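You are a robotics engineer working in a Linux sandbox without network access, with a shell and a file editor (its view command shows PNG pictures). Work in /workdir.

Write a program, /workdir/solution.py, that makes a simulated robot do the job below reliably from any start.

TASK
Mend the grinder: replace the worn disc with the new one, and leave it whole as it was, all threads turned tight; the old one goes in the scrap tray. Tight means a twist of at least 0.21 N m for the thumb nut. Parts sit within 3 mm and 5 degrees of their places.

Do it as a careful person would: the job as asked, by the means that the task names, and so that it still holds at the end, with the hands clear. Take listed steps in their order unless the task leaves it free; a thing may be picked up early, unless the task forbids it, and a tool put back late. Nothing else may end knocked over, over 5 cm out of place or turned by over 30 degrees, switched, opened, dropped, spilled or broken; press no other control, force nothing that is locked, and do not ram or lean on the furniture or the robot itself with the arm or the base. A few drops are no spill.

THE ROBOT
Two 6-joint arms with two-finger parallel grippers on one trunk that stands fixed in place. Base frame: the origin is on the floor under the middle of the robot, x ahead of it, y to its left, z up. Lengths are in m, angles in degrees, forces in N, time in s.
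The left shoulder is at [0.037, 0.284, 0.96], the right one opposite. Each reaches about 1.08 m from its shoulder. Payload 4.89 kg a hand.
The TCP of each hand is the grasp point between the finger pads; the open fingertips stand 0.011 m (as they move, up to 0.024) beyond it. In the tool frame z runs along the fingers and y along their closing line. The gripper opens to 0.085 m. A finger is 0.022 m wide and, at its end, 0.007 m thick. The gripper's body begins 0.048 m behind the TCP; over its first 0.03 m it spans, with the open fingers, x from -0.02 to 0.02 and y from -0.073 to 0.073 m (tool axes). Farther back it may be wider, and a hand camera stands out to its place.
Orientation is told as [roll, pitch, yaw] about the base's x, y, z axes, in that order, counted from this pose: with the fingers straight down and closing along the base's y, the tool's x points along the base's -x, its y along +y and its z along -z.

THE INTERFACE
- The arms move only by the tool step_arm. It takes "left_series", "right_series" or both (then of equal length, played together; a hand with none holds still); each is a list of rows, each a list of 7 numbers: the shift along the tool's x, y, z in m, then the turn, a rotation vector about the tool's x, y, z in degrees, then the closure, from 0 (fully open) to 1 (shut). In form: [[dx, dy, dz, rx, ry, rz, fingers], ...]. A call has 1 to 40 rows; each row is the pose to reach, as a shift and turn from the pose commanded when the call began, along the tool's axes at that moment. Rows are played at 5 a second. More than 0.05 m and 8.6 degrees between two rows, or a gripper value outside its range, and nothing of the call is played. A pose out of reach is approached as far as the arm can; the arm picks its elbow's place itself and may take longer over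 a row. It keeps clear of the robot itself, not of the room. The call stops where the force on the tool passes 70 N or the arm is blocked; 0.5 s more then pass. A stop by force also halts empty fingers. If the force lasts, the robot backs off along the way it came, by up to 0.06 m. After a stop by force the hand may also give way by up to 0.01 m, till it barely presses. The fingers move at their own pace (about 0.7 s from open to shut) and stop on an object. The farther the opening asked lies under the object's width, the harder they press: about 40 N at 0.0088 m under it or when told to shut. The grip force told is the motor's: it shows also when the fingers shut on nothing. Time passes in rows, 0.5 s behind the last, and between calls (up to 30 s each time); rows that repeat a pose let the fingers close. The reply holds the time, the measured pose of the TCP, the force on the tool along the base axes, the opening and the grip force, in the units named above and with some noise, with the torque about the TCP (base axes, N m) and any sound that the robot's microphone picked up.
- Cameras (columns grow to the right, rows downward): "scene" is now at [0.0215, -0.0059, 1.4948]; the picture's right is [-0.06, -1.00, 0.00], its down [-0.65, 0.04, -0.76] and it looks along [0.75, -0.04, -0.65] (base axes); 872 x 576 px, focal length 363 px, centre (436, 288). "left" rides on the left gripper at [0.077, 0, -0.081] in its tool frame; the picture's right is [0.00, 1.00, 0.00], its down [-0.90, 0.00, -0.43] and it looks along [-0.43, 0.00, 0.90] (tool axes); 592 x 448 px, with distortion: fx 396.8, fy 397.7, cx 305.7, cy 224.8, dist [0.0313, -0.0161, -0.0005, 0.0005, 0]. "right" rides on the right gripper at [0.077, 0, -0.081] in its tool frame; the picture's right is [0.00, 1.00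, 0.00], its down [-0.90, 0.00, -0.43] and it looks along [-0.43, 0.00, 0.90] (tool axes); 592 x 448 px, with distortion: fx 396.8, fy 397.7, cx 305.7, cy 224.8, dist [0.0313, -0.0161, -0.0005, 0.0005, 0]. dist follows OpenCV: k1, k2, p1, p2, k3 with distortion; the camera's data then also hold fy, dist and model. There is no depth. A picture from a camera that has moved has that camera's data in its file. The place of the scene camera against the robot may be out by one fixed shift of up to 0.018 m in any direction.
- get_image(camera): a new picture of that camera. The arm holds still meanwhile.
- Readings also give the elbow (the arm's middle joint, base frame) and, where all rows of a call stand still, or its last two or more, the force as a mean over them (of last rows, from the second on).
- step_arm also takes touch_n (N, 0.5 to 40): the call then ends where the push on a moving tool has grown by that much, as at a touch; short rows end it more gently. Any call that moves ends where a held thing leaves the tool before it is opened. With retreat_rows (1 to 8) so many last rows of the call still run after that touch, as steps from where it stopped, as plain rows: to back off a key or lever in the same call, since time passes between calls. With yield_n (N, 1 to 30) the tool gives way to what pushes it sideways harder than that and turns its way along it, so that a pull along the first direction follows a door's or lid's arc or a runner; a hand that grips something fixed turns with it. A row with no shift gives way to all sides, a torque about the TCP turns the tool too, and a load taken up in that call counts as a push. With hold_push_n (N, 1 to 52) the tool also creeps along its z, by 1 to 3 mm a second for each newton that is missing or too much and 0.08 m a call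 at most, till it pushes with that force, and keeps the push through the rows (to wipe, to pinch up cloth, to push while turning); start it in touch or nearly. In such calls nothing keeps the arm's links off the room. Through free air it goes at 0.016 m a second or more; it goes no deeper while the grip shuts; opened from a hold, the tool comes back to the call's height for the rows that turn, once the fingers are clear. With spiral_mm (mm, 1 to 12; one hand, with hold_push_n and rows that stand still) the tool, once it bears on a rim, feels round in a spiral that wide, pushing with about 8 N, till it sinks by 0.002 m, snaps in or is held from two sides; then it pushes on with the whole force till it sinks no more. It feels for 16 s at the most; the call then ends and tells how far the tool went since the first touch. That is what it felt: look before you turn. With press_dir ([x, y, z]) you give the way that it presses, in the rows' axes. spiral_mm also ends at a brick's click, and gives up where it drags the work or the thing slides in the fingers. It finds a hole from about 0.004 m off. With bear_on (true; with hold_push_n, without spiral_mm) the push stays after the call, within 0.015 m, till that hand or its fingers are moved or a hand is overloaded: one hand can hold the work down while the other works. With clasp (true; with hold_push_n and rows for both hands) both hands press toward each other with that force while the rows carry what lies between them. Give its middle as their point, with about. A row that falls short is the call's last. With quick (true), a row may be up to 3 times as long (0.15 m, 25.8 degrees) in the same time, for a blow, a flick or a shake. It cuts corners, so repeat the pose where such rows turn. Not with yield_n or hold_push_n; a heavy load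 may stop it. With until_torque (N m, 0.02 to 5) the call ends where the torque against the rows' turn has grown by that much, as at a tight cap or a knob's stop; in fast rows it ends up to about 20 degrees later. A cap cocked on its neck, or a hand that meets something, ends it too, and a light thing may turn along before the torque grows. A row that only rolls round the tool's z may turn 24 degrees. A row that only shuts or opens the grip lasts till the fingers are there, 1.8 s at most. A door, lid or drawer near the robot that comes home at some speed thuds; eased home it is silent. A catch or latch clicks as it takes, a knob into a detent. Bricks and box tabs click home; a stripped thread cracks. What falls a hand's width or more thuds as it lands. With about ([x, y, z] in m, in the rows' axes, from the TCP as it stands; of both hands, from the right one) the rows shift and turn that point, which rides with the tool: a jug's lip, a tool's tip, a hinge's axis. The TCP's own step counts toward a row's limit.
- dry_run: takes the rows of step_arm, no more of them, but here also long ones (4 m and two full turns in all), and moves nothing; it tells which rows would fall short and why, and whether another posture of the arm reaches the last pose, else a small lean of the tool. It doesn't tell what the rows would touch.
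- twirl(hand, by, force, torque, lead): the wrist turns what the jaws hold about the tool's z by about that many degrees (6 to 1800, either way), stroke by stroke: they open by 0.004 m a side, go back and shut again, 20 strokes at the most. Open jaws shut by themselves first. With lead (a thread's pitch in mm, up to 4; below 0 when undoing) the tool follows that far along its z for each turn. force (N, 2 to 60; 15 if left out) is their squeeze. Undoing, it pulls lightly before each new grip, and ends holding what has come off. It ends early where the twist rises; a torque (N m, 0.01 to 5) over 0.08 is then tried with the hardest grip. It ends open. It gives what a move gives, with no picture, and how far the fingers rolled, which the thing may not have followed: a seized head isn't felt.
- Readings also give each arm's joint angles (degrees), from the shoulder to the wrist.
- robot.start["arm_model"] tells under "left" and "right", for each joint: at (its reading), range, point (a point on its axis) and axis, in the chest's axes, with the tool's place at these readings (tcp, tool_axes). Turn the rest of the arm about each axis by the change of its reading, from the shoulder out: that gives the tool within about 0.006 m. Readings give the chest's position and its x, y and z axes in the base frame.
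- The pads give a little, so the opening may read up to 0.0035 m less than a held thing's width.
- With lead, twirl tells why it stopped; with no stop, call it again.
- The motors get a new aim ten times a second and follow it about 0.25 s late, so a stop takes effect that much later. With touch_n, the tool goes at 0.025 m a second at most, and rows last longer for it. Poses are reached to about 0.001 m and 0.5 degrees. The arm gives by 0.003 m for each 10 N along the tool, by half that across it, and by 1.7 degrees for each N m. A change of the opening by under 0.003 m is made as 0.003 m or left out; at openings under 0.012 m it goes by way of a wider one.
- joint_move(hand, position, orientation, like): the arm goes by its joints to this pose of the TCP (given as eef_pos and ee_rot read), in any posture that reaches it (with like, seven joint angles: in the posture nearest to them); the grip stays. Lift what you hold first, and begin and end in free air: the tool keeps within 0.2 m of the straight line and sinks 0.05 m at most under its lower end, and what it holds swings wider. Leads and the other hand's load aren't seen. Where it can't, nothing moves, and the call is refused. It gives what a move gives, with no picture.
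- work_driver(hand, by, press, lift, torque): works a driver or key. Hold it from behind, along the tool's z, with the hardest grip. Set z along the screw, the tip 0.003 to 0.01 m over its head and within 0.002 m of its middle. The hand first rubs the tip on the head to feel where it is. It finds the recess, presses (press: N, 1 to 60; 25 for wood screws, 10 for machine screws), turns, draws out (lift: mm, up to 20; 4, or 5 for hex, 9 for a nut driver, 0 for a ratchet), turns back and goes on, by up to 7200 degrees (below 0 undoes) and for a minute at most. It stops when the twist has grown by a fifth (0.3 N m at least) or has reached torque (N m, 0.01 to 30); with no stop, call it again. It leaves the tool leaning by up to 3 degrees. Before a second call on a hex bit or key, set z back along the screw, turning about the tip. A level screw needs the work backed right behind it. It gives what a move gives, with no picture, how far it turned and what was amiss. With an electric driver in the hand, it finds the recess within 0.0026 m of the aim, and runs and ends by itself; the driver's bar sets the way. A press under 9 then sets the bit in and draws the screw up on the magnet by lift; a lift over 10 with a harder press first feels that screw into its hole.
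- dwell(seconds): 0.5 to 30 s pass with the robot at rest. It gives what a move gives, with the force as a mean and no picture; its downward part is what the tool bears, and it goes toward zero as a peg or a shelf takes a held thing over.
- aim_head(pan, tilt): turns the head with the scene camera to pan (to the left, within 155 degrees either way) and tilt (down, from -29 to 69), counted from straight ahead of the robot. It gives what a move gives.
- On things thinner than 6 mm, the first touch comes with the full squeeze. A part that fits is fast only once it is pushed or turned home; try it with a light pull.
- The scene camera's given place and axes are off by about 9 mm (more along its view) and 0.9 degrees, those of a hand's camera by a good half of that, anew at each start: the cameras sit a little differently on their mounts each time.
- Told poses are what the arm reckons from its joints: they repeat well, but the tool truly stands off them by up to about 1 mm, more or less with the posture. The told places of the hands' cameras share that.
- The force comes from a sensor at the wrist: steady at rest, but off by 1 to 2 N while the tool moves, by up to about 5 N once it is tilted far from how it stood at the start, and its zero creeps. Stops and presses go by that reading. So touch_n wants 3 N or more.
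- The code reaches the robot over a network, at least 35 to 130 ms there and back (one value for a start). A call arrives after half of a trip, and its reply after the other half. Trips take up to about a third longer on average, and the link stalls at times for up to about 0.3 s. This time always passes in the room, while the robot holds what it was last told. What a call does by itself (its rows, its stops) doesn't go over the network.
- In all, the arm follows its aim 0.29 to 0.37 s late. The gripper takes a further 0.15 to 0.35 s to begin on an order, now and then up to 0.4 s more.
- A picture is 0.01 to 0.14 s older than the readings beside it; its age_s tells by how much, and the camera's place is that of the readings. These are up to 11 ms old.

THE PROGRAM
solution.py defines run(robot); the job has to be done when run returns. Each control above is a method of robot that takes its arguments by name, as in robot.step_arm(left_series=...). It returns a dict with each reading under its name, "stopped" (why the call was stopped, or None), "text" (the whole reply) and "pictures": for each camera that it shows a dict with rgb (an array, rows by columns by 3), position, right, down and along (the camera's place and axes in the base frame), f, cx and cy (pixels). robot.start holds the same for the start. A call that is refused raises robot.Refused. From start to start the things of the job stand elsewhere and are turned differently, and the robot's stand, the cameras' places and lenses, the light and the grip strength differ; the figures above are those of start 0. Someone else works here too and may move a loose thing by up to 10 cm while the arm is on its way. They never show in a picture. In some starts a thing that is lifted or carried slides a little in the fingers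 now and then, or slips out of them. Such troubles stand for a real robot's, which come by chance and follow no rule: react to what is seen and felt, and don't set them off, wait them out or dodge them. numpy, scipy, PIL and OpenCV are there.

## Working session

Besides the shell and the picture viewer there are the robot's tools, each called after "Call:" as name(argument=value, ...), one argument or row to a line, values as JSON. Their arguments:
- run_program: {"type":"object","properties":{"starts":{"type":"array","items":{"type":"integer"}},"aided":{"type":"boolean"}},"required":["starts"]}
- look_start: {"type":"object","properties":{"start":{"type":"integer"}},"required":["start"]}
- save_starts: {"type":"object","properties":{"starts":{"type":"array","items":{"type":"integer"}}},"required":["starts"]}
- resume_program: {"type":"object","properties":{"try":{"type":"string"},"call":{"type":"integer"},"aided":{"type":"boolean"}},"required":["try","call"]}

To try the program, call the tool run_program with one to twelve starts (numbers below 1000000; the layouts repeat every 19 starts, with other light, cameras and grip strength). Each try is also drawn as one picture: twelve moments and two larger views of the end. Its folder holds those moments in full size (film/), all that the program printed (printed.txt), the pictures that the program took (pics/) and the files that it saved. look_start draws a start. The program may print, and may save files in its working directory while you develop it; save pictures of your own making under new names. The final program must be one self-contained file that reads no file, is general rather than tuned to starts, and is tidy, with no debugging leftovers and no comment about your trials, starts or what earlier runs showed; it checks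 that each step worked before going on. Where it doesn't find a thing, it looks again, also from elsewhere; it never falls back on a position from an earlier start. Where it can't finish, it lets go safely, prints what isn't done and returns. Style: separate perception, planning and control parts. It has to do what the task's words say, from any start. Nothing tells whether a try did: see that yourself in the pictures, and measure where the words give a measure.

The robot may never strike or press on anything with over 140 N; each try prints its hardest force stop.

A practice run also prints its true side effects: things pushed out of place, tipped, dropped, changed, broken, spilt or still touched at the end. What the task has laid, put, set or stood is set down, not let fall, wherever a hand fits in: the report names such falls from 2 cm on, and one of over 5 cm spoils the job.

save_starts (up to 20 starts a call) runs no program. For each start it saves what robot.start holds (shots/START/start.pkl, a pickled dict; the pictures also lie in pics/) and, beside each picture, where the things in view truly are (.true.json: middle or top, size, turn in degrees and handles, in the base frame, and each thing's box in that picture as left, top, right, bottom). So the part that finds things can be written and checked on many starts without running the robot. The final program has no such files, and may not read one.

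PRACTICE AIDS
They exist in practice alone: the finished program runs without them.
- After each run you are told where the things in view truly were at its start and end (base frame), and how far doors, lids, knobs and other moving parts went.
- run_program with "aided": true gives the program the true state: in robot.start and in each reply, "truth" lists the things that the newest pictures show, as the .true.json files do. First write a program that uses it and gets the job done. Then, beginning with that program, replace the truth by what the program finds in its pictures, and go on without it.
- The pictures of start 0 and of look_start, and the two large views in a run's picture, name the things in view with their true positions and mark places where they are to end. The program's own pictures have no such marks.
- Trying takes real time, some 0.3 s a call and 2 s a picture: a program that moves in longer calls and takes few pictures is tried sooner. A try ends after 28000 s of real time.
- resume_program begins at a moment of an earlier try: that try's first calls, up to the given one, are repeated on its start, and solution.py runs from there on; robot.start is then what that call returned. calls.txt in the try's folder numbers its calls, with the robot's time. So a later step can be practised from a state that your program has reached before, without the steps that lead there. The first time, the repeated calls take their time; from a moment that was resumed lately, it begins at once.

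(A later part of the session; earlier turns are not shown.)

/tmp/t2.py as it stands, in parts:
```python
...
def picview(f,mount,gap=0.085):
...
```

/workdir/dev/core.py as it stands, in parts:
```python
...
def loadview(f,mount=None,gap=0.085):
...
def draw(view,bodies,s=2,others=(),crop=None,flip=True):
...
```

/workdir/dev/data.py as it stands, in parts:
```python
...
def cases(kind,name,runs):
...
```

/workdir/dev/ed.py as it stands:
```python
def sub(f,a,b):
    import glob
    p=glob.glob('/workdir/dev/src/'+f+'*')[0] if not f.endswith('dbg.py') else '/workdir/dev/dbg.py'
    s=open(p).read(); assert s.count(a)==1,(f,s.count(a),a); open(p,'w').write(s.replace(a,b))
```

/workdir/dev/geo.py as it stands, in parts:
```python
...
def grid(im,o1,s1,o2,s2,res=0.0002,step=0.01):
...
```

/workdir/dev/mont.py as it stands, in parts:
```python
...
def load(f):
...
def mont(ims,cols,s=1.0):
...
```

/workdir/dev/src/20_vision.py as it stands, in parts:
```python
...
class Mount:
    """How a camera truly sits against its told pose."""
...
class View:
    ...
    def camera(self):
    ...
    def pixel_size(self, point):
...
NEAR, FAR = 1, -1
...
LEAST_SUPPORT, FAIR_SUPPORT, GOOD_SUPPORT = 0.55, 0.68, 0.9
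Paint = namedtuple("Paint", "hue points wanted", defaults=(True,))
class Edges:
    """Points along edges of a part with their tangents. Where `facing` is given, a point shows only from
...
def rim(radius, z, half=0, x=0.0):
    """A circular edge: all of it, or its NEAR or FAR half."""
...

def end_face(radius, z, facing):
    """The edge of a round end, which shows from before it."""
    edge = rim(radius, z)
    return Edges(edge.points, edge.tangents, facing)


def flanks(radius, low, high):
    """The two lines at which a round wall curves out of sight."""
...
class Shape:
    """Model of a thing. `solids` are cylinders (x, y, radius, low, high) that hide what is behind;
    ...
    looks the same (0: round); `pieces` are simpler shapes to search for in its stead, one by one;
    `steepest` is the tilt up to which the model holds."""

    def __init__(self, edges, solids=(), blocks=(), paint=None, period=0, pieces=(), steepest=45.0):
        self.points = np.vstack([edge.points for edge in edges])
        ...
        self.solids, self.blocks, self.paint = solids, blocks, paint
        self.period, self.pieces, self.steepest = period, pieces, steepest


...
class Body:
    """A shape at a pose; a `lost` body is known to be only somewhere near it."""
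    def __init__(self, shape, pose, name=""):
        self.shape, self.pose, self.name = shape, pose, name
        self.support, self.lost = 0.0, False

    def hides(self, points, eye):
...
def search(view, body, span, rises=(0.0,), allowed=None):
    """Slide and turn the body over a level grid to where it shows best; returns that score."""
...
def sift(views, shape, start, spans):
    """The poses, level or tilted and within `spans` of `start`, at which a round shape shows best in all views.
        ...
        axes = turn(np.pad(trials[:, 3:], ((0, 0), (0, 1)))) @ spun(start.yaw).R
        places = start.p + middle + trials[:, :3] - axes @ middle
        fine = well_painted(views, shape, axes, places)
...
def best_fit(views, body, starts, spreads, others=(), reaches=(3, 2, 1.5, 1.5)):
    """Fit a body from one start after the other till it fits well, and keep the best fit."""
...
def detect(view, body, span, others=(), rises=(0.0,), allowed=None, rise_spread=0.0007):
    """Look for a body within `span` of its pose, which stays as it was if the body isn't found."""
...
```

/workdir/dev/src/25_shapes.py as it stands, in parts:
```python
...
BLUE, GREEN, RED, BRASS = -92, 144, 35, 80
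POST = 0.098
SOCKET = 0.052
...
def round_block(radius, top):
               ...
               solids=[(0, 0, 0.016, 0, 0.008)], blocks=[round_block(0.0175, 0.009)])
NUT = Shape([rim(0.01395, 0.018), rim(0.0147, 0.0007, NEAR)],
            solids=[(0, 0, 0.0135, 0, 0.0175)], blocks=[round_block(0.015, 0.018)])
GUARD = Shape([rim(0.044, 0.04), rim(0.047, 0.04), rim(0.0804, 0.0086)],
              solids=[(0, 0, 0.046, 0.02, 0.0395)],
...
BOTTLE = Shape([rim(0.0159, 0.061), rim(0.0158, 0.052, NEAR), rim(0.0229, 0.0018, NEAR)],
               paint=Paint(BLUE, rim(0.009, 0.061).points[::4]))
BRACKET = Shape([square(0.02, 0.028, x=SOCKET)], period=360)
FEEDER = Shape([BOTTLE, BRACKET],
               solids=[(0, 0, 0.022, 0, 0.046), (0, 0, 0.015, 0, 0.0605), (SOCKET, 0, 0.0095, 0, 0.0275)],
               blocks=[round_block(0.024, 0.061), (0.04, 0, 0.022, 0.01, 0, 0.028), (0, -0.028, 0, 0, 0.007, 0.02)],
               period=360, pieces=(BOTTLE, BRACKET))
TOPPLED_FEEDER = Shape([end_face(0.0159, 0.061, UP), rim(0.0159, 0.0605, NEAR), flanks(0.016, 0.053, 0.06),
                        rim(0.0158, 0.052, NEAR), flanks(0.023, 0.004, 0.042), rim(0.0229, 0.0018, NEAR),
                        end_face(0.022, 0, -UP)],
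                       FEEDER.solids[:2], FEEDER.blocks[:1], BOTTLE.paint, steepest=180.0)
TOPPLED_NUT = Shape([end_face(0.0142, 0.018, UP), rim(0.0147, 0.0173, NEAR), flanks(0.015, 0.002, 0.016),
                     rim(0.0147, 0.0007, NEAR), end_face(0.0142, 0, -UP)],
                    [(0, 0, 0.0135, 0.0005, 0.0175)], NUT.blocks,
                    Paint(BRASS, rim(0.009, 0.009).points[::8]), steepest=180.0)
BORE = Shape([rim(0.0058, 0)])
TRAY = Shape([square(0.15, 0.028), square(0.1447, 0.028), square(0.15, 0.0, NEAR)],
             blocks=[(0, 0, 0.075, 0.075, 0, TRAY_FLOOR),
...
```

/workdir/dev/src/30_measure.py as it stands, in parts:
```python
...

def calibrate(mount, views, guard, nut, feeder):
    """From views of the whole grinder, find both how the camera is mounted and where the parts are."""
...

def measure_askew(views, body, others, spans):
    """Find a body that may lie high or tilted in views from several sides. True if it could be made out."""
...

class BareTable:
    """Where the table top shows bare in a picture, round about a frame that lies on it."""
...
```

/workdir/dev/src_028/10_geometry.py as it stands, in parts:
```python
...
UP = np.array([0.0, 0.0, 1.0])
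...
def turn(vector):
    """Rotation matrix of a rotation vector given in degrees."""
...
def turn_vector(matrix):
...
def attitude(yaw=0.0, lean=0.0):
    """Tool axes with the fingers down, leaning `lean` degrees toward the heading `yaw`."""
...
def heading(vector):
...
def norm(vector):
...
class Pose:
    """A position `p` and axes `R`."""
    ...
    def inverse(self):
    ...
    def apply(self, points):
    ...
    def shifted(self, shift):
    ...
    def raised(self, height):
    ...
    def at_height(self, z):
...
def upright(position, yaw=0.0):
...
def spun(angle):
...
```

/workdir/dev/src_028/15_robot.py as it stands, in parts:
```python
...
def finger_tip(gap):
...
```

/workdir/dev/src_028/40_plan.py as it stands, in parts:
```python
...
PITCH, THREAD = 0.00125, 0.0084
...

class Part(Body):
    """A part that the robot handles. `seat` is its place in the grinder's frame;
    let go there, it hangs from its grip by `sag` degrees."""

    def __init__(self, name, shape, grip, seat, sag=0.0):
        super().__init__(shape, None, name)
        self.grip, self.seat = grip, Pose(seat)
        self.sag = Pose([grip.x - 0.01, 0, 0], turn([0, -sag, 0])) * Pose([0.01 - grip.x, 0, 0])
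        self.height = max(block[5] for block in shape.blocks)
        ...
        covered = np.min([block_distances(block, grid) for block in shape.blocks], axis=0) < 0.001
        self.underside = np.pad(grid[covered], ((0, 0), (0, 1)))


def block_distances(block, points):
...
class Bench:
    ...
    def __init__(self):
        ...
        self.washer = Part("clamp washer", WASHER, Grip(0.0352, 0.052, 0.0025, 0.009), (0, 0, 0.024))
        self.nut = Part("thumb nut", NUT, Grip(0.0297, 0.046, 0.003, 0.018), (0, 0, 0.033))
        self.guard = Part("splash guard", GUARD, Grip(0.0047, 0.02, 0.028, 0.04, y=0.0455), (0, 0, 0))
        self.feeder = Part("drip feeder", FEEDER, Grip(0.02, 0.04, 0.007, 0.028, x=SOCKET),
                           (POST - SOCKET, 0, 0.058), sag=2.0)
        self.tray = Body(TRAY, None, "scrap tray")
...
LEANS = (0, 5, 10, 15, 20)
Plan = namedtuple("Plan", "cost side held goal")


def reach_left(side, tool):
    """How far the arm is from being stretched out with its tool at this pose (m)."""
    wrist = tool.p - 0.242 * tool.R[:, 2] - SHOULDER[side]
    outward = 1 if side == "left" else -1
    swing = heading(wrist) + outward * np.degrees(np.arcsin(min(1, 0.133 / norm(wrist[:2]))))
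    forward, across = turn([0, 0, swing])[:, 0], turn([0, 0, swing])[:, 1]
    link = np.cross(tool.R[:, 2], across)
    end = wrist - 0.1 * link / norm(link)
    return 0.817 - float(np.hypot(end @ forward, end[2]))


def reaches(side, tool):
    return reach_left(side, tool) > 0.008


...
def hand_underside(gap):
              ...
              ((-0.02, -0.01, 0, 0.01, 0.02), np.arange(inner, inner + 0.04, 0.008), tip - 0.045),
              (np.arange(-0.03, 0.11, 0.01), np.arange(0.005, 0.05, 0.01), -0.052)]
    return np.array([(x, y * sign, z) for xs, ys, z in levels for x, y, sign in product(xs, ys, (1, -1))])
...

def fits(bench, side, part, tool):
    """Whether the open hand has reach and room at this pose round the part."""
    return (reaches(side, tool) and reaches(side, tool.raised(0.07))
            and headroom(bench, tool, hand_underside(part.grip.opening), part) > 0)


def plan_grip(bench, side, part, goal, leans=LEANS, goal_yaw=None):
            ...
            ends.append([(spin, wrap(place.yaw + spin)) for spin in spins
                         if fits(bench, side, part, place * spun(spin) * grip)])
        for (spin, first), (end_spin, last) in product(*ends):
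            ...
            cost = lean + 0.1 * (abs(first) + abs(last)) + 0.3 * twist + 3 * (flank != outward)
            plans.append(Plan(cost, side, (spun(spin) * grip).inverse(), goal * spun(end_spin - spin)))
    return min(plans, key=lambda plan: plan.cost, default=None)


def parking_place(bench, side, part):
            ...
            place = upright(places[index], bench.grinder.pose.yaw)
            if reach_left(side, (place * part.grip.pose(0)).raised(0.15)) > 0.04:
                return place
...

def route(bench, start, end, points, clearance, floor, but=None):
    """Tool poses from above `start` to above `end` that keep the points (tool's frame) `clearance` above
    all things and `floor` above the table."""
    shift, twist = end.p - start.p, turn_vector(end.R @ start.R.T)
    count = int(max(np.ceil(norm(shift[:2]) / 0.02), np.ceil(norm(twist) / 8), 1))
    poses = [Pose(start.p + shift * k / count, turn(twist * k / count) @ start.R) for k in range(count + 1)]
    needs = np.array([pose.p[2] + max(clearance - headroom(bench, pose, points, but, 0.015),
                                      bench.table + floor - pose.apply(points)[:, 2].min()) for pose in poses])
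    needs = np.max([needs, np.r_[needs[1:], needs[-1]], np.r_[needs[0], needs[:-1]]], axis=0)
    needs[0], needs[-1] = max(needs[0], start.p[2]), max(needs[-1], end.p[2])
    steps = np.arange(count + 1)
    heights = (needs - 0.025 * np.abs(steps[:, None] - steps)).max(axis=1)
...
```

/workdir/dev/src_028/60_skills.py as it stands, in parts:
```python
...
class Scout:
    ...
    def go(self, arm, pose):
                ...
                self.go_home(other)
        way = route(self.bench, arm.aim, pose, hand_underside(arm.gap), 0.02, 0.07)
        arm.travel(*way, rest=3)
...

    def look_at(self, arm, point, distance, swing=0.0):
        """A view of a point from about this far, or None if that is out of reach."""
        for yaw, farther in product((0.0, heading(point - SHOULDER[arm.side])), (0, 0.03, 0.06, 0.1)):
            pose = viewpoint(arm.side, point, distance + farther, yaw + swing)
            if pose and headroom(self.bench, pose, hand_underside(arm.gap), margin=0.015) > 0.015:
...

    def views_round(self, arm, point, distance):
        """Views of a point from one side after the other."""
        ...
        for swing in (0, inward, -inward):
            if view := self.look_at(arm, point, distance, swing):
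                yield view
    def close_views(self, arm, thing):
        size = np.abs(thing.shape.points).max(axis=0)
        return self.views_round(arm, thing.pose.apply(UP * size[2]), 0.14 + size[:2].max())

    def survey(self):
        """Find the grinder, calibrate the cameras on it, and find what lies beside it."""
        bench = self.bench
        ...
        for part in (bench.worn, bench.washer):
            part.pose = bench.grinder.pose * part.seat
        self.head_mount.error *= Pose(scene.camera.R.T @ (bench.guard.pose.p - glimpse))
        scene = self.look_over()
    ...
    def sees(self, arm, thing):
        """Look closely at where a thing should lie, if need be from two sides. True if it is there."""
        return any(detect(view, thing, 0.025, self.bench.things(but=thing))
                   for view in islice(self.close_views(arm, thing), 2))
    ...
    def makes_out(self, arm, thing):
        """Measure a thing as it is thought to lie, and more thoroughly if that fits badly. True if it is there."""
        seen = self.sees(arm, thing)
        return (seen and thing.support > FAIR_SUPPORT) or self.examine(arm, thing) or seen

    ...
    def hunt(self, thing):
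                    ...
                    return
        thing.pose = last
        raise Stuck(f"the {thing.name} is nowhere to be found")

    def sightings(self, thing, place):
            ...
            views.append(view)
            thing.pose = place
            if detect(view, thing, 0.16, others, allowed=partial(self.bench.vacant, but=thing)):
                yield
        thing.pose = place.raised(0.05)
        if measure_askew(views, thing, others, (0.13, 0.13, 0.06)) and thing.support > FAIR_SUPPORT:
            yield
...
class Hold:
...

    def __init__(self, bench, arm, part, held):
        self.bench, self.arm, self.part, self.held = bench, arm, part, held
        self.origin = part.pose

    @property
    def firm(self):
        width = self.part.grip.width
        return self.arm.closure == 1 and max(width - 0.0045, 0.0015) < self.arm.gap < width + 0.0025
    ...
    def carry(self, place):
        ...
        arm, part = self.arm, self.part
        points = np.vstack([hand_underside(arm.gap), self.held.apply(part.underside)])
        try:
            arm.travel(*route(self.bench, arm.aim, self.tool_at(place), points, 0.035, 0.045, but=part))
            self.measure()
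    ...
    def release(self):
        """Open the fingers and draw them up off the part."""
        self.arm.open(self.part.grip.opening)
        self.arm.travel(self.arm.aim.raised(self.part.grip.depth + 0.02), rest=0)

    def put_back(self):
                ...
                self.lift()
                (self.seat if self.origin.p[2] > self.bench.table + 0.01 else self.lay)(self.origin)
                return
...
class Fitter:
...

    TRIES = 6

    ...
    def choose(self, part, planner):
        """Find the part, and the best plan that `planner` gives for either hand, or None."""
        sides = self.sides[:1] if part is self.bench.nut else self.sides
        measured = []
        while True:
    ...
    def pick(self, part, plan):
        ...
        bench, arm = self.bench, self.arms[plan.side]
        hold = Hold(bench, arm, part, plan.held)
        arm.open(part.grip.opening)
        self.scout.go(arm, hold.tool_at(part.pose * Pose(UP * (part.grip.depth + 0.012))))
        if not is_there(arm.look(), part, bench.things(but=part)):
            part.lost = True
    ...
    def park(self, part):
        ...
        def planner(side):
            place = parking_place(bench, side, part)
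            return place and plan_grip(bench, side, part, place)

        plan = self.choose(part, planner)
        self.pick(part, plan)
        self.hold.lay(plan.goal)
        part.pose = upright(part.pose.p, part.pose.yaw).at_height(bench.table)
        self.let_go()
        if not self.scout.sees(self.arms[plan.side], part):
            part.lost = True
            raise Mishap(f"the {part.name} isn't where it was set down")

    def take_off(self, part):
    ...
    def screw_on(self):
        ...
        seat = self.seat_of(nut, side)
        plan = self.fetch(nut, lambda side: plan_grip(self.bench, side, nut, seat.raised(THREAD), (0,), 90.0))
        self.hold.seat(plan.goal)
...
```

View /tmp/m.png

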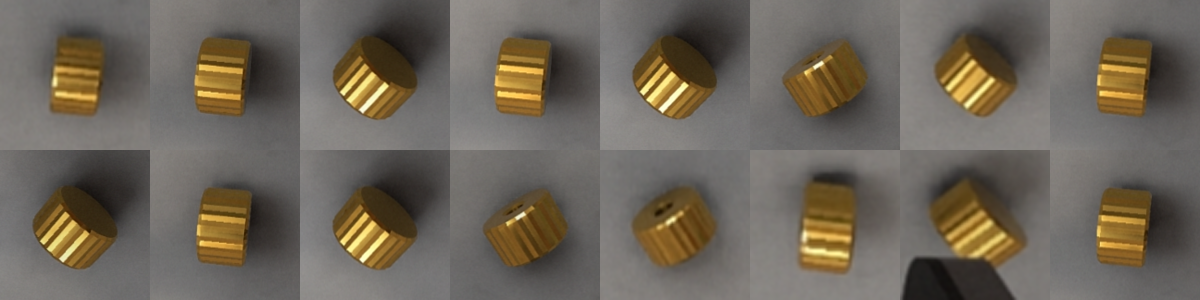

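```bash
cd /workdir && cat > /tmp/t3.py <<'EOF'
exec(open('/tmp/t2.py').read().split("if __name__")[0])
m=Mount(); m.error=Pose(*pickle.load(open('/tmp/m217.pkl','rb'))); m.known=True
FAR,CLOSE=(0.13,0.13,0.06),(0.025,0.025,0.03)
def vs(c):
    r,ns=c
    return [picview(f'runs/{r}/pics/{n}_left.png',m) if r.startswith('029') else loadview(f'runs/{r}/v{n:03d}.pkl') for n in ns]
C=[(('029_start217',(222,240,259)),'nut',[0.82,0.24,0.79],FAR),(('029_start217',(232,235,238)),'nut',[0.85,0.25,0.745],CLOSE),
   (('029_start217',(250,253,257)),'nut',[0.84,0.265,0.745],CLOSE),(('027_start13',(64,65,66)),'nut',[0.69,0.285,0.74],CLOSE),
   (('027_start5',(153,154,155)),'f',[0.83,-0.45,0.79],FAR),(('027_start10',(21,22,23)),'f',[0.85,-0.15,0.79],FAR),
   (('026_start9',(21,22,28)),'f',[0.8,-0.3,0.79],FAR),(('026_start11',(21,22,26)),'f',[0.8,-0.25,0.79],FAR),
   (('027_start5',(153,154,155)),'nut',[0.83,-0.45,0.79],FAR),(('027_start10',(21,22,23)),'nut',[0.85,-0.15,0.79],FAR),(('029_start217',(222,240,259)),'f',[0.82,0.15,0.79],FAR)]
def one(a):
    c,k,p,sp=a; V=vs(c); b=Body(TOPPLED_NUT if k=='nut' else TOPPLED_FEEDER,Pose(p)); t=time.time()
    r=measure_askew(V,b,[],sp)
    s='%s %s %s s%.2f mid %s axis %s %.1fs'%(c,k,r,b.support,b.pose.apply([0,0,0.009 if k=='nut' else 0.03])*1e3,np.round(b.pose.R[:,2],2).tolist(),time.time()-t)
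    return s,[cv2.resize(draw(v,[b],2,crop=int(2*(0.06 if k=='nut' else 0.11)/v.pixel_size(b.pose.p))//2*2),(150,150),interpolation=cv2.INTER_AREA) for v in V] if r else []
R=Pool(os.cpu_count()).map(one,C)
for s,_ in R: print(s)
cv2.imwrite('/tmp/m.png',mont(sum([i for _,i in R],[]),9,1))
EOF
python3 /tmp/t3.py
```

```text
('029_start217', (222, 240, 259)) nut True s0.83 mid [850.5 258.1 755.1] axis [-0.06, -0.99, -0.08] 5.8s
('029_start217', (232, 235, 238)) nut True s0.66 mid [850.2 258.  756.6] axis [0.07, 0.99, 0.09] 2.2s
('029_start217', (250, 253, 257)) nut True s0.65 mid [849.9 258.1 757.7] axis [-0.07, -0.99, -0.08] 2.4s
('027_start13', (64, 65, 66)) nut True s0.70 mid [686.4 280.7 749. ] axis [-0.03, -0.02, -1.0] 2.4s
('027_start5', (153, 154, 155)) f True s0.76 mid [ 868.  -458.9  764.9] axis [0.2, 0.98, -0.01] 15.9s
('027_start10', (21, 22, 23)) f True s0.81 mid [ 915.4 -132.7  762.7] axis [0.41, 0.91, 0.01] 23.1s
('026_start9', (21, 22, 28)) f True s0.80 mid [ 806.3 -231.6  767.9] axis [0.34, 0.94, 0.01] 15.1s
('026_start11', (21, 22, 26)) f True s0.81 mid [ 790.8 -193.   765. ] axis [-0.3, 0.95, 0.06] 15.9s
('027_start5', (153, 154, 155)) nut False s0.00 mid [ 830. -450.  799.] axis [0.0, 0.0, 1.0] 4.0s
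('027_start10', (21, 22, 23)) nut False s0.00 mid [ 850. -150.  799.] axis [0.0, 0.0, 1.0] 6.0s
('029_start217', (222, 240, 259)) f False s0.00 mid [820. 150. 820.] axis [0.0, 0.0, 1.0] 13.8s
```

View /tmp/m.png

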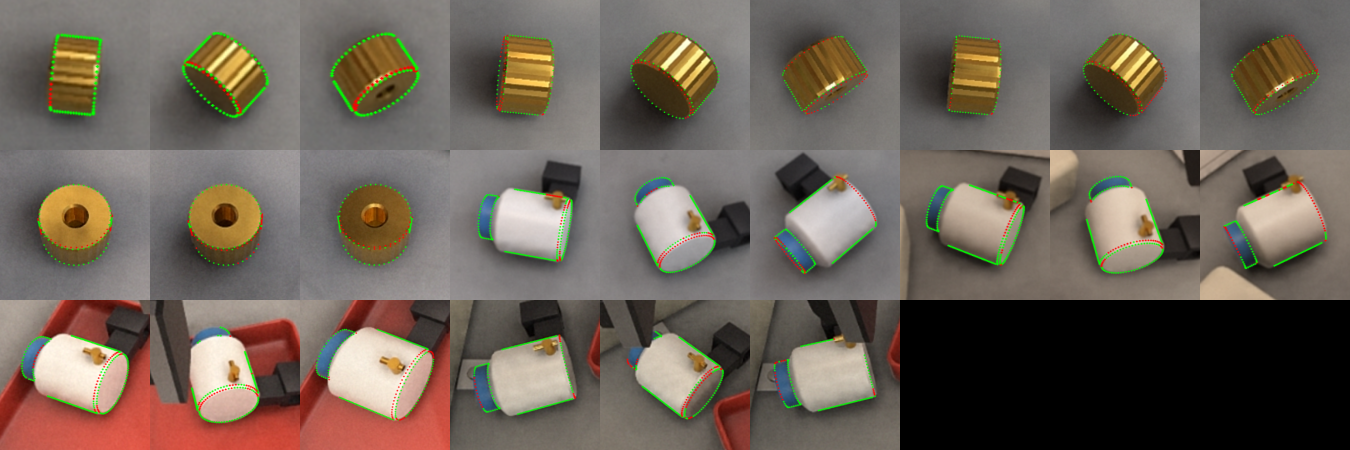

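```bash
cd /workdir && cat > /tmp/fix3.py <<'EOF'
import sys
sys.path.insert(0,'dev')
from ed import sub
# ---- vision
sub('20','''def end_face(radius, z, facing):
    """The edge of a round end, which shows from before it."""
    edge = rim(radius, z)
    return Edges(edge.points, edge.tangents, facing)
''','''def round_end(radius, z, facing):
    """The edge of a cylinder's end, which shows from before the end and from beside the wall."""
    edge = rim(radius, z, NEAR)
    return edge, Edges(edge.points, edge.tangents, facing)
''')
sub('20','''    `steepest` is the tilt up to which the model holds."""

    def __init__(self, edges, solids=(), blocks=(), paint=None, period=0, pieces=(), steepest=45.0):''','''    `steepest` is the tilt up to which the model holds, and `toppled` the model for steeper tilts."""

    def __init__(self, edges, solids=(), blocks=(), paint=None, period=0, pieces=(), steepest=50.0, toppled=None):''')
sub('20','self.period, self.pieces, self.steepest = period, pieces, steepest','self.period, self.pieces, self.steepest, self.toppled = period, pieces, steepest, toppled')
sub('20','''        self.shape, self.pose, self.name = shape, pose, name
        self.support, self.lost = 0.0, False
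''','''        self.standing, self.shape, self.pose, self.name = shape, shape, pose, name
        self.support, self.lost = 0.0, False

    @property
    def toppled(self):
        return self.shape is not self.standing

    def rest_at(self, pose):
        """Give the body a pose, and the model that holds for it."""
        steep = self.standing.toppled and pose.tilt > self.standing.steepest
        self.pose, self.shape = pose, self.standing.toppled if steep else self.standing
''')
sub('20','places = start.p + middle + trials[:, :3] - axes @ middle','places = start.apply(middle) + trials[:, :3] - axes @ middle')
# ---- shapes
import re
p='dev/src/25_shapes.py'; s=open(p).read()
s=s[:s.index('TOPPLED_FEEDER =')]+s[s.index('TRAY = Shape('):]; open(p,'w').write(s)
sub('25','''NUT = Shape([rim(0.01395, 0.018), rim(0.0147, 0.0007, NEAR)],
            solids=[(0, 0, 0.0135, 0, 0.0175)], blocks=[round_block(0.015, 0.018)])
''','''TOPPLED_NUT = Shape([*round_end(0.0147, 0.0177, UP), flanks(0.015, 0.002, 0.016), *round_end(0.0147, 0.0003, -UP)],
                    solids=[(0, 0, 0.0135, 0.0005, 0.0175)], blocks=[round_block(0.024, 0.015)],
                    paint=Paint(BRASS, rim(0.009, 0.009).points[::8]), steepest=180.0)
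NUT = Shape([rim(0.01395, 0.018), rim(0.0147, 0.0007, NEAR)],
            solids=[(0, 0, 0.0135, 0, 0.0175)], blocks=[round_block(0.015, 0.018)], toppled=TOPPLED_NUT)
NUT_BORE = Shape([rim(0.0058, 0)])
''')
sub('25','''FEEDER = Shape([BOTTLE, BRACKET],
               solids=[(0, 0, 0.022, 0, 0.046), (0, 0, 0.015, 0, 0.0605), (SOCKET, 0, 0.0095, 0, 0.0275)],
''','''TOPPLED_FEEDER = Shape([*round_end(0.0159, 0.0608, UP), flanks(0.016, 0.053, 0.06), rim(0.0158, 0.052, NEAR),
                        flanks(0.023, 0.004, 0.042), *round_end(0.0226, 0.0006, -UP)],
                       solids=[(0, 0, 0.022, 0.001, 0.046), (0, 0, 0.015, 0.046, 0.0605)],
                       blocks=[round_block(0.065, 0.035)], paint=BOTTLE.paint, steepest=180.0)
FEEDER = Shape([BOTTLE, BRACKET],
               solids=[(0, 0, 0.022, 0, 0.046), (0, 0, 0.015, 0, 0.0605), (SOCKET, 0, 0.0095, 0, 0.0275)],
''')
sub('25','period=360, pieces=(BOTTLE, BRACKET))','period=360, pieces=(BOTTLE, BRACKET), toppled=TOPPLED_FEEDER)')
# ---- measure
p='dev/src/30_measure.py'; s=open(p).read()
a,b=s.index('def measure_askew'),s.index('class BareTable')
s=s[:a]+'''def right_way_round(views, body):
    """The body's pose, turned over if need be: the ends of the nut differ only by the bore in its foot."""
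    if body.shape not in (NUT, TOPPLED_NUT):
        return body.pose
    ends = [body.pose, body.pose * Pose([0, 0, 0.018], turn([180, 0, 0]))]
    view, end = min(product(views, (0, 1)), key=lambda pair: pair[0].camera.R[:, 2] @ -ends[pair[1]].R[:, 2])
    return ends[end] if search(view, Body(NUT_BORE, ends[end]), 0.0015) > BORE_SCORE else ends[1 - end]


def measure_flat(view, body, others):
    """Find a body that lies as it is thought to, but maybe a little aside. True if it could be made out."""
    found = detect(view, body, 0.025, others)
    if found:
        body.rest_at(right_way_round([view], body))
    return found


def fit_askew(views, shape, start, others, spans):
    """The body of this shape, within `spans` of `start`, that fits the views best."""
    body = Body(shape, start)
    starts = sift(views, shape.pieces[0] if shape.pieces else shape, start, spans) if views else []
    if shape.pieces:
        ends = [Body(shape.pieces[1], start) for start, _ in zip(starts, views)]
        starts = [end.pose for end, view in zip(ends, views) if search(view, end, 0.002)]
    if starts:
        best_fit(views, body, starts, [0.005] * 3 + [5, 5, 5 * bool(shape.period)], others, (5, 3, 2, 1.5))
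        body.support *= body.pose.tilt <= shape.steepest
        body.pose = right_way_round(views, body)
    return body


def measure_askew(views, body, others, spans):
    """Find a body that may lie high, tilted or toppled in views from several sides. True if it could be made out."""
    shape = body.standing
    best = fit_askew(views, shape, body.pose, others, spans)
    if shape.toppled and best.support < FAIR_SUPPORT:
        toppled = fit_askew(views, shape.toppled, body.pose, others, spans)
        if toppled.pose.tilt > shape.steepest and toppled.support > best.support:
            best = toppled
    body.support = best.support
    if best.support >= LEAST_SUPPORT:
        body.rest_at(best.pose)
    return best.support >= LEAST_SUPPORT


'''+s[b:]
s=s.replace('def calibrate(','BORE_SCORE = 0.4\n\n\ndef calibrate(')
open(p,'w').write(s)
EOF
python3 /tmp/fix3.py && cat > /tmp/t4.py <<'EOF'
exec(open('/tmp/t2.py').read().split("if __name__")[0])
m=Mount(); m.error=Pose(*pickle.load(open('/tmp/m217.pkl','rb'))); m.known=True
FAR,CLOSE=(0.13,0.13,0.06),(0.025,0.025,0.03)
def vs(c):
    r,ns=c
    return [picview(f'runs/{r}/pics/{n}_left.png',m) if r.startswith('029') else loadview(f'runs/{r}/v{n:03d}.pkl') for n in ns]
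exec('C='+open('/tmp/t3.py').read().split('C=')[1].split('def one')[0])
def bore(v,pose):
    ends=[pose,pose*Pose([0,0,0.018],turn([180,0,0]))]; e=min((0,1),key=lambda e:v.camera.R[:,2]@-ends[e].R[:,2])
    return e,round(v.camera.R[:,2]@ends[e].R[:,2],2),round(search(v,Body(NUT_BORE,ends[e]),0.0015),2)
def one(a):
    c,k,p,sp=a; V=vs(c); b=Body(NUT if k=='nut' else FEEDER,Pose(p)); t=time.time()
    s0=fit_askew(V,b.shape,b.pose,[],sp).support
    r=measure_askew(V,b,[],sp)
    return '%s %s %s s%.2f (standing %.2f) mid %s axis %s %.1fs'%(c,k,r,b.support,s0,b.pose.apply([0,0,0.009 if k=='nut' else 0.03])*1e3,np.round(b.pose.R[:,2],2).tolist(),time.time()-t)+(str([tuple(map(float,bore(v,b.pose))) for v in V]) if r and k=='nut' else '')
def up(a):
    f,p,_,_=a; v=loadview(f); b=Body(NUT,Pose(p))
    return (bore(v,b.pose)[2] if detect(v,b,0.005) else -1),f
with Pool(os.cpu_count()) as P:
    for s in P.map(one,C): print(s)
    A=[c for c in cases('detect','thumb nut',['021','022','024','026','027']) if c[3]<3]
    R=sorted(P.map(up,A),reverse=True); print(len(R),R[:6])
EOF
python3 /tmp/t4.py
```

```text
('029_start217', (222, 240, 259)) nut True s0.87 (standing 0.42) mid [850.6 258.1 754.7] axis [0.07, 0.99, 0.1] 16.9s[(1.0, 0.06, 0.73), (1.0, 0.42, 0.38), (0.0, 0.27, 0.46)]
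('029_start217', (232, 235, 238)) nut True s0.73 (standing 0.38) mid [850.5 258.1 755.5] axis [0.08, 1.0, 0.06] 5.0s[(1.0, 0.02, 0.73), (1.0, 0.38, 0.14), (0.0, 0.32, 0.48)]
('029_start217', (250, 253, 257)) nut True s0.65 (standing 0.33) mid [850.7 258.3 755.7] axis [0.08, 0.99, 0.08] 5.2s[(1.0, 0.05, 0.76), (1.0, 0.4, 0.24), (0.0, 0.29, 0.45)]
('027_start13', (64, 65, 66)) nut True s0.73 (standing 0.73) mid [686.4 280.6 749.5] axis [0.0, -0.03, -1.0] 2.9s[(0.0, 0.9, 0.66), (0.0, 0.91, 0.73), (0.0, 0.89, 0.67)]
('027_start5', (153, 154, 155)) f True s0.75 (standing 0.00) mid [ 868.3 -459.1  764. ] axis [0.19, 0.98, 0.02] 20.9s
('027_start10', (21, 22, 23)) f True s0.81 (standing 0.00) mid [ 915.5 -132.9  762.2] axis [0.41, 0.91, 0.03] 31.4s
('026_start9', (21, 22, 28)) f True s0.83 (standing 0.44) mid [ 806.1 -232.   767.9] axis [0.34, 0.94, 0.03] 19.0s
('026_start11', (21, 22, 26)) f True s0.84 (standing 0.50) mid [ 790.8 -193.1  765. ] axis [-0.28, 0.96, 0.01] 22.2s
('027_start5', (153, 154, 155)) nut False s0.32 (standing 0.00) mid [ 830. -450.  799.] axis [0.0, 0.0, 1.0] 14.2s
('027_start10', (21, 22, 23)) nut False s0.47 (standing 0.00) mid [ 850. -150.  799.] axis [0.0, 0.0, 1.0] 16.2s
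('029_start217', (222, 240, 259)) f False s0.00 (standing 0.00) mid [820. 150. 820.] axis [0.0, 0.0, 1.0] 16.4s
408 [(0.22, '/workdir/runs/024_start1/v078.pkl'), (0.22, '/workdir/runs/021_start13/v081.pkl'), (0.19, '/workdir/runs/026_start15/v203.pkl'), (0.19, '/workdir/runs/022_start9/v091.pkl'), (0.18, '/workdir/runs/027_start1/v096.pkl'), (0.18, '/workdir/runs/024_start13/v040.pkl')]
```

```bash
cd /workdir && cat > /tmp/fix4.py <<'EOF'
import sys
sys.path.insert(0,'dev')
from ed import sub
sub('40','''class Part(Body):
    """A part that the robot handles. `seat` is its place in the grinder's frame;
    let go there, it hangs from its grip by `sag` degrees."""

    def __init__(self, name, shape, grip, seat, sag=0.0):
        super().__init__(shape, None, name)
        self.grip, self.seat = grip, Pose(seat)
''','''class WallGrip(namedtuple("WallGrip", "width opening height slack")):
    """A grip across a part's round wall at this height, however the part lies.
    Let go with a tilt of `slack` degrees, the part settles on its foot."""

    BITE = 0.007

    @property
    def depth(self):
        return self.width / 2 + self.BITE

    def pose(self, lean):
        """The tool's pose in the part's frame."""
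        axes = attitude(0, lean)
        return Pose([self.BITE * axes[0, 2], 0, self.height] - axes[:, 2] * finger_tip(self.width), axes)


class Part(Body):
    """A part that the robot handles. `seat` is its place in the grinder's frame; let go there, it hangs
    from its grip by `sag` degrees. `wall_grip` serves where the usual grip doesn't."""

    def __init__(self, name, shape, grip, seat, sag=0.0, wall_grip=None):
        super().__init__(shape, None, name)
        self.grip, self.wall_grip, self.seat = grip, wall_grip, Pose(seat)
''')
sub('40','''        self.underside = np.pad(grid[covered], ((0, 0), (0, 1)))
''','''        self.underside = np.pad(grid[covered], ((0, 0), (0, 1)))
        self.hull = np.vstack([self.underside, self.underside + UP * self.height])
''')
sub('40','''Grip(0.0297, 0.046, 0.003, 0.018), (0, 0, 0.033))''','''Grip(0.0297, 0.046, 0.003, 0.018), (0, 0, 0.033),
                        wall_grip=WallGrip(0.0297, 0.048, 0.009, 35))''')
sub('40','''(POST - SOCKET, 0, 0.058), sag=2.0)''','''(POST - SOCKET, 0, 0.058), sag=2.0, wall_grip=WallGrip(0.046, 0.064, 0.037, 20))''')
sub('40','''Plan = namedtuple("Plan", "cost side held goal")


def reach_left(side, tool):
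    """How far the arm is from being stretched out with its tool at this pose (m)."""
    wrist = tool.p - 0.242 * tool.R[:, 2] - SHOULDER[side]
    outward = 1 if side == "left" else -1
    swing = heading(wrist) + outward * np.degrees(np.arcsin(min(1, 0.133 / norm(wrist[:2]))))
    forward, across = turn([0, 0, swing])[:, 0], turn([0, 0, swing])[:, 1]
    link = np.cross(tool.R[:, 2], across)
    end = wrist - 0.1 * link / norm(link)
    return 0.817 - float(np.hypot(end @ forward, end[2]))


def reaches(side, tool):
    return reach_left(side, tool) > 0.008
''','''Plan = namedtuple("Plan", "cost side grip held goal")
Posture = namedtuple("Posture", "forearm_end reach_left wrist")


def posture(side, tool):
    """With the tool at this pose: where the forearm ends, how far the arm is from being
    stretched out (m), and how far the wrist is rolled (degrees)."""
    wrist = tool.p - 0.242 * tool.R[:, 2] - SHOULDER[side]
    outward = 1 if side == "left" else -1
    swing = heading(wrist) + outward * np.degrees(np.arcsin(min(1, 0.133 / norm(wrist[:2]))))
    forward, across, _ = spun(swing).R.T
    link = np.cross(tool.R[:, 2], across)
    end = wrist - 0.1 * link / norm(link)
    return Posture(SHOULDER[side] + end, 0.817 - float(np.hypot(end @ forward, end[2])),
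                   -heading(-link @ tool.R))


def reaches(side, tool):
    _, reach_left, wrist = posture(side, tool)
    return reach_left > 0.008 and abs(wrist) < 168
''')
sub('40','''              (np.arange(-0.03, 0.11, 0.01), np.arange(0.005, 0.05, 0.01), -0.052)]''','''              (np.arange(-0.03, 0.11, 0.01), np.arange(0.005, 0.05, 0.01), -0.052),
              *(((-0.045,), (0.005, 0.02, 0.035), z) for z in np.arange(-0.075, -0.3, -0.02))]''')
sub('40','''def fits(bench, side, part, tool):
    """Whether the open hand has reach and room at this pose round the part."""
    return (reaches(side, tool) and reaches(side, tool.raised(0.07))
            and headroom(bench, tool, hand_underside(part.grip.opening), part) > 0)
''','''def fits(bench, side, part, grip, tool):
    """Whether the arm has reach and room with its hand open round the part at this pose."""
    return (reaches(side, tool) and reaches(side, tool.raised(0.07))
            and headroom(bench, tool, hand_underside(grip.opening), part) > 0
            and headroom(bench, Pose(), [posture(side, tool).forearm_end], part, margin=0.1) > 0.07)
''')
sub('40','''    outward = 1 if side == "left" else -1
    turns = [0]''','''    if part.toppled:
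        return None
    outward = 1 if side == "left" else -1
    turns = [0]''')
sub('40','if fits(bench, side, part, place * spun(spin) * grip)])','if fits(bench, side, part, part.grip, place * spun(spin) * grip)])')
sub('40','''            plans.append(Plan(cost, side, (spun(spin) * grip).inverse(), goal * spun(end_spin - spin)))
    return min(plans, key=lambda plan: plan.cost, default=None)
''','''            plans.append(Plan(cost, side, part.grip, (spun(spin) * grip).inverse(), goal * spun(end_spin - spin)))
    return min(plans, key=lambda plan: plan.cost, default=None)


def plan_righting(bench, side, part, place):
    """The best way for this hand to take a part by its wall and tip it on to its foot at the place, or None.
    A part that is upside down is tipped only on to its side."""
    grip, plans = part.wall_grip, []
    if not grip:
        return None

    def strain(tool):
        if tool.tilt < 110 or not fits(bench, side, part, grip, tool):
            return np.inf
        return (180 - tool.tilt) ** 2 / 40 + 0.1 * abs(posture(side, tool).wrist) - 30 * tool.R[0, 2]

    for lean in range(-170, 171, 10):
        holds = [spun(spin) * grip.pose(lean) for spin in range(0, 360, 15)]
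        holds = [(strain(part.pose * hold), hold.inverse()) for hold in holds if (part.pose * hold).tilt > 144]
        first, held = min(holds, key=lambda hold: hold[0], default=(np.inf, None))
        tilts = (90, 105) if part.pose.tilt > 135 else (0, grip.slack / 2, grip.slack)
        for tilt, yaw in product(tilts, range(-180, 180, 15)) if first < np.inf else ():
            axes = turn([0, 0, yaw]) @ turn([0, np.copysign(tilt, lean), 0]) @ held.R.T.T @ grip.pose(lean).R.T
            rise = grip.width / 2 * np.sin(np.radians(tilt)) - part.height * min(axes[2, 2], 0)
            goal = Pose(place.p + UP * rise, axes)
            cost = 50 + first + strain(goal * held.inverse()) + 0.5 * tilt
            plans.append(Plan(cost + 0.3 * abs(goal.yaw) * bool(part.shape.period), side, grip, held, goal))
    return min((plan for plan in plans if plan.cost < np.inf), key=lambda plan: plan.cost, default=None)
''')
sub('40','if reach_left(side, (place * part.grip.pose(0)).raised(0.15)) > 0.04:','if posture(side, (place * part.grip.pose(0)).raised(0.15)).reach_left > 0.04:')
sub('40','''def route(bench, start, end, points, clearance, floor, but=None):
    """Tool poses from above `start` to above `end` that keep the points (tool's frame) `clearance` above
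    all things and `floor` above the table."""
    shift, twist = end.p - start.p, turn_vector(end.R @ start.R.T)
    count = int(max(np.ceil(norm(shift[:2]) / 0.02), np.ceil(norm(twist) / 8), 1))
    poses = [Pose(start.p + shift * k / count, turn(twist * k / count) @ start.R) for k in range(count + 1)]
''','''def between(side, start, end):
    """Closely spaced tool poses from `start` to `end`, with the wrist rolled the way that its range allows."""
    roll = posture(side, end).wrist - posture(side, start).wrist
    roll *= abs(roll) > 120
    shift, twist = end.p - start.p, turn_vector(end.R @ (start * spun(roll)).R.T)
    count = int(max(np.ceil(norm(shift[:2]) / 0.02), np.ceil((norm(twist) + abs(roll)) / 8), 1))
    return [Pose(start.p + shift * part, turn(twist * part) @ start.R) * spun(roll * part)
            for part in np.linspace(0, 1, count + 1)]


def route(bench, poses, points, clearance, floor, but=None):
    """The tool poses, raised so that they keep the points (tool's frame) `clearance` above all things
    and `floor` above the table."""
''')
sub('40','''max(needs[0], start.p[2]), max(needs[-1], end.p[2])
    steps = np.arange(count + 1)''','''max(needs[0], poses[0].p[2]), max(needs[-1], poses[-1].p[2])
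    steps = np.arange(len(poses))''')
# the goal's axes: the held part, turned about the vertical and tipped about the fingers' closing line
sub('40','''            axes = turn([0, 0, yaw]) @ turn([0, np.copysign(tilt, lean), 0]) @ held.R.T.T @ grip.pose(lean).R.T
''','''            axes = attitude(yaw, lean - np.copysign(tilt, lean)) @ held.R
''')
# ---- control
sub('60','way = route(self.bench, arm.aim, pose, hand_underside(arm.gap), 0.02, 0.07)','way = route(self.bench, between(arm.side, arm.aim, pose), hand_underside(arm.gap), 0.02, 0.07)')
sub('60','''    def look_at(self, arm, point, distance, swing=0.0):''','''    def look_at(self, arm, point, distance, swing, lean):''')
sub('60','distance + farther, yaw + swing)','distance + farther, yaw + swing, lean)')
sub('60','''    def views_round(self, arm, point, distance):''','''    def views_round(self, arm, point, distance, lean=0):''')
sub('60','self.look_at(arm, point, distance, swing):','self.look_at(arm, point, distance, swing, lean):')
sub('60','''        size = np.abs(thing.shape.points).max(axis=0)
        return self.views_round(arm, thing.pose.apply(UP * size[2]), 0.14 + size[:2].max())
''','''        size = np.abs(thing.shape.points).max(axis=0)
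        if thing.toppled:
            return self.views_round(arm, thing.pose.apply(UP * size[2] / 2), 0.14 + size[2], lean=20)
        return self.views_round(arm, thing.pose.apply(UP * size[2]), 0.14 + size[:2].max())
''')
sub('60','''        return any(detect(view, thing, 0.025, self.bench.things(but=thing))''','''        return any(measure_flat(view, thing, self.bench.things(but=thing))''')
sub('60','''        seen = self.sees(arm, thing)
''','''        seen = not thing.toppled and self.sees(arm, thing)
''')
sub('60','''        thing.pose = last
        raise''','''        thing.rest_at(last)
        raise''')
sub('60','''            thing.pose = place
''','''            thing.rest_at(place)
''')
sub('60','''        thing.pose = place.raised(0.05)
''','''        thing.rest_at(place.raised(0.05))
''')
sub('60','''    def __init__(self, bench, arm, part, held):
        self.bench, self.arm, self.part, self.held = bench, arm, part, held
        self.origin = part.pose
''','''    def __init__(self, bench, arm, part, grip, held):
        self.bench, self.arm, self.part, self.grip, self.held = bench, arm, part, grip, held
        self.origin, self.from_seat = part.pose, bench.over_seat(part)
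''')
sub('60','width = self.part.grip.width','width = self.grip.width')
sub('60','''self.held.apply(part.underside)])
        try:
            arm.travel(*route(self.bench, arm.aim, self.tool_at(place), points, 0.035, 0.045, but=part))''','''self.held.apply(part.hull)])
        way = between(arm.side, arm.aim, self.tool_at(place))
        try:
            arm.travel(*route(self.bench, way, points, 0.035, 0.045, but=part))''')
sub('60','''        self.arm.open(self.part.grip.opening)
        self.arm.travel(self.arm.aim.raised(self.part.grip.depth + 0.02), rest=0)''','''        self.arm.open(self.grip.opening)
        self.arm.travel(self.arm.aim.raised(self.grip.depth + 0.02), rest=0)''')
sub('60','(self.seat if self.origin.p[2] > self.bench.table + 0.01 else self.lay)','(self.seat if self.from_seat else self.lay)')
sub('60','''            part.pose = bench.grinder.pose * part.seat
        else:''','''            part.rest_at(bench.grinder.pose * part.seat)
        else:''')
sub('60','''        sides = self.sides[:1] if part is self.bench.nut else self.sides
''','''        sides = self.sides[:1] if part is self.bench.nut and self.bench.over_seat(part) else self.sides
''')
sub('60','''        hold = Hold(bench, arm, part, plan.held)
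        arm.open(part.grip.opening)
        self.scout.go(arm, hold.tool_at(part.pose * Pose(UP * (part.grip.depth + 0.012))))
''','''        hold = Hold(bench, arm, part, plan.grip, plan.held)
        tool = hold.tool_at(part.pose)
        back = -tool.R[:, 2] if part.toppled else part.pose.R[:, 2]
        arm.open(plan.grip.opening)
        self.scout.go(arm, tool.shifted(back * (plan.grip.depth + 0.012)))
''')
sub('60','''            return place and plan_grip(bench, side, part, place)

        plan = self.choose(part, planner)
        self.pick(part, plan)
        self.hold.lay(plan.goal)
        part.pose = upright(part.pose.p, part.pose.yaw).at_height(bench.table)
        self.let_go()
        if not self.scout.sees(self.arms[plan.side], part):
            part.lost = True
            raise Mishap(f"the {part.name} isn't where it was set down")
''','''            return place and (plan_grip(bench, side, part, place) or plan_righting(bench, side, part, place))

        plan = self.choose(part, planner)
        self.pick(part, plan)
        self.hold.lay(plan.goal)
        if plan.goal.tilt < 60:
            part.rest_at(upright(part.pose.p, part.pose.yaw).at_height(bench.table))
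        self.let_go()
        if not self.scout.makes_out(self.arms[plan.side], part):
            part.lost = True
            raise Mishap(f"the {part.name} isn't where it was set down")
        if part.toppled:
            raise Mishap(f"the {part.name} doesn't stand on its foot yet")
''')
sub('60','''        plan = self.fetch(nut, lambda side: plan_grip(self.bench, side, nut, seat.raised(THREAD), (0,), 90.0))''',
'''        plan = self.fetch(nut, lambda hand: hand == side and plan_grip(self.bench, side, nut, seat.raised(THREAD),
                                                                       leans=(0,), goal_yaw=90.0))''')
sub('60','TRIES = 6','TRIES = 8')
EOF
python3 /tmp/fix4.py && cat > /tmp/t5.py <<'EOF'
exec(open('/workdir/dev/data.py').read())
print(posture('left',Pose([0.5214,0.2046,1.1372],attitude())).wrist,posture('right',Pose([0.5772,-0.2163,1.1178],attitude(60))).wrist)
rng=np.random.default_rng(1)
def bench(gx,gy):
    b=Bench(); b.grinder.pose=upright([gx,gy,0.802]); b.tray.pose=upright([0.8,gy-0.25,0.74]); b.new.pose=upright([0.8,gy+0.22,0.74])
    class BT: 
        def room(s,p): return np.minimum(np.minimum(p[:,0]-0.6,0.97-p[:,0]),0.75-abs(p[:,1]))
    b.bare_table=BT(); return b
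for name in ('nut','feeder'):
  for tilt in (90,180):
    n=0;S=[]
    for k in range(30):
        b=bench(*[(0.8,0),(0.8,-0.1),(0.85,0.1)][k%3]); part=getattr(b,name); part.pose=None
        while True:
            p=np.array([rng.uniform(0.66,0.93),rng.uniform(-0.5,0.5),0.74])
            if b.room(p[None])[0]>0.065: break
        part.rest_at(Pose(p+UP*(part.wall_grip.width/2 if tilt==90 else part.height),spun(rng.uniform(0,360)).R@turn([0,tilt,0])@spun(rng.uniform(0,360)).R))
        t=time.time(); P=[plan_righting(b,s,part,parking_place(b,s,part)) for s in ('left','right')]
        P=min(filter(None,P),key=lambda p:p.cost,default=None)
        if not P: print('  none',p,heading(part.pose.R[:,2])); continue
        t1,t2=part.pose*P.held.inverse(),P.goal*P.held.inverse()
        if k<5: print('  %s %s pick tilt %.0f wrist %.0f; set tilt %.0f head %.0f wrist %.0f cam %s; part %.0f; clear %.1f %.1f  %.1fs'%(P.side,p*1e3,180-t1.tilt,posture(P.side,t1).wrist,180-t2.tilt,heading(t2.R[:,2]),posture(P.side,t2).wrist,'up' if t2.R[2,0]>0 else 'down',P.goal.tilt,*[1e3*headroom(b,t,hand_underside(P.grip.opening),part) for t in (t1,t2)],time.time()-t))
        S.append(min(1e3*headroom(b,t,hand_underside(P.grip.opening),part) for t in (t1,t2)))
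    print(name,tilt,len(S),'least clearances',np.sort(S)[:5])
EOF
python3 /tmp/t5.py
```

```text
-9.88420132071579 -52.3461079825877
  left [798.2 450.5 740. ] pick tilt 20 wrist -31; set tilt 35 head -15 wrist 4 cam down; part 35; clear 4.6 7.5  0.4s
  left [749.  288.4 740. ] pick tilt 20 wrist -101; set tilt 35 head -15 wrist -5 cam down; part 35; clear 5.5 7.5  0.3s
  left [791.  480.7 740. ] pick tilt 21 wrist 21; set tilt 35 head 0 wrist -2 cam down; part 35; clear 3.3 4.0  0.3s
  left [703.4 469.9 740. ] pick tilt 30 wrist 12; set tilt 25 head 30 wrist 135 cam up; part 35; clear 3.3 9.6  0.4s
  right [828.3 276.7 740. ] pick tilt 30 wrist -6; set tilt 25 head -30 wrist -117 cam up; part 35; clear 5.0 9.6  0.4s
nut 90 30 least clearances [0.1 0.3 0.3 0.5 0.5]
  left [781.8 457.3 740. ] pick tilt 30 wrist 2; set tilt 45 head 15 wrist 153 cam up; part 105; clear 5.3 7.0  0.3s
  left [841.3 345.  740. ] pick tilt 30 wrist 5; set tilt 45 head 15 wrist 145 cam up; part 105; clear 5.3 7.0  0.3s
  left [685.3  99.5 740. ] pick tilt 30 wrist 0; set tilt 45 head -30 wrist -154 cam up; part 105; clear 5.3 7.0  0.4s
  right [ 737.8 -402.3  740. ] pick tilt 30 wrist 3; set tilt 45 head -15 wrist -130 cam up; part 105; clear 5.3 7.0  0.2s
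  left [785.1 384.5 740. ] pick tilt 30 wrist 7; set tilt 45 head 15 wrist 145 cam up; part 105; clear 5.3 7.0  0.3s
nut 180 30 least clearances [5.3 5.3 5.3 5.3 5.3]
  right [ 731.5 -480.1  740. ] pick tilt 30 wrist -109; set tilt 40 head -15 wrist 3 cam down; part 20; clear 12.0 26.5  0.3s
  left [758.  382.6 740. ] pick tilt 31 wrist -48; set tilt 40 head -0 wrist -1 cam down; part 20; clear 9.4 26.5  0.4s
  left [870.  429.6 740. ] pick tilt 35 wrist 35; set tilt 40 head 15 wrist -1 cam down; part 20; clear 2.5 26.5  0.3s
  right [ 773.8 -474.4  740. ] pick tilt 33 wrist -56; set tilt 40 head -15 wrist 3 cam down; part 20; clear 4.7 26.5  0.3s
  left [728.9 246.1 740. ] pick tilt 33 wrist -124; set tilt 40 head 0 wrist -1 cam down; part 20; clear 5.7 26.5  0.5s
  none [0.9 0.5 0.7] 15.30930019977753
feeder 90 29 least clearances [2.5 3.6 3.9 4.1 4.2]
  left [710.  326.7 740. ] pick tilt 30 wrist -0; set tilt 45 head -15 wrist -159 cam up; part 105; clear 21.7 19.9  0.4s
  left [827.9 252.2 740. ] pick tilt 30 wrist -5; set tilt 45 head 15 wrist 165 cam up; part 105; clear 21.7 19.9  0.3s
  right [ 881.1 -306.4  740. ] pick tilt 30 wrist 5; set tilt 45 head 15 wrist 163 cam up; part 105; clear 21.7 19.9  0.2s
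  left [852.1 372.  740. ] pick tilt 30 wrist -2; set tilt 45 head -15 wrist -159 cam up; part 105; clear 21.7 19.9  0.3s
  left [781.6 424.3 740. ] pick tilt 30 wrist -4; set tilt 45 head 15 wrist 165 cam up; part 105; clear 21.7 19.9  0.3s
feeder 180 30 least clearances [ 9.  19.9 19.9 19.9 19.9]
```

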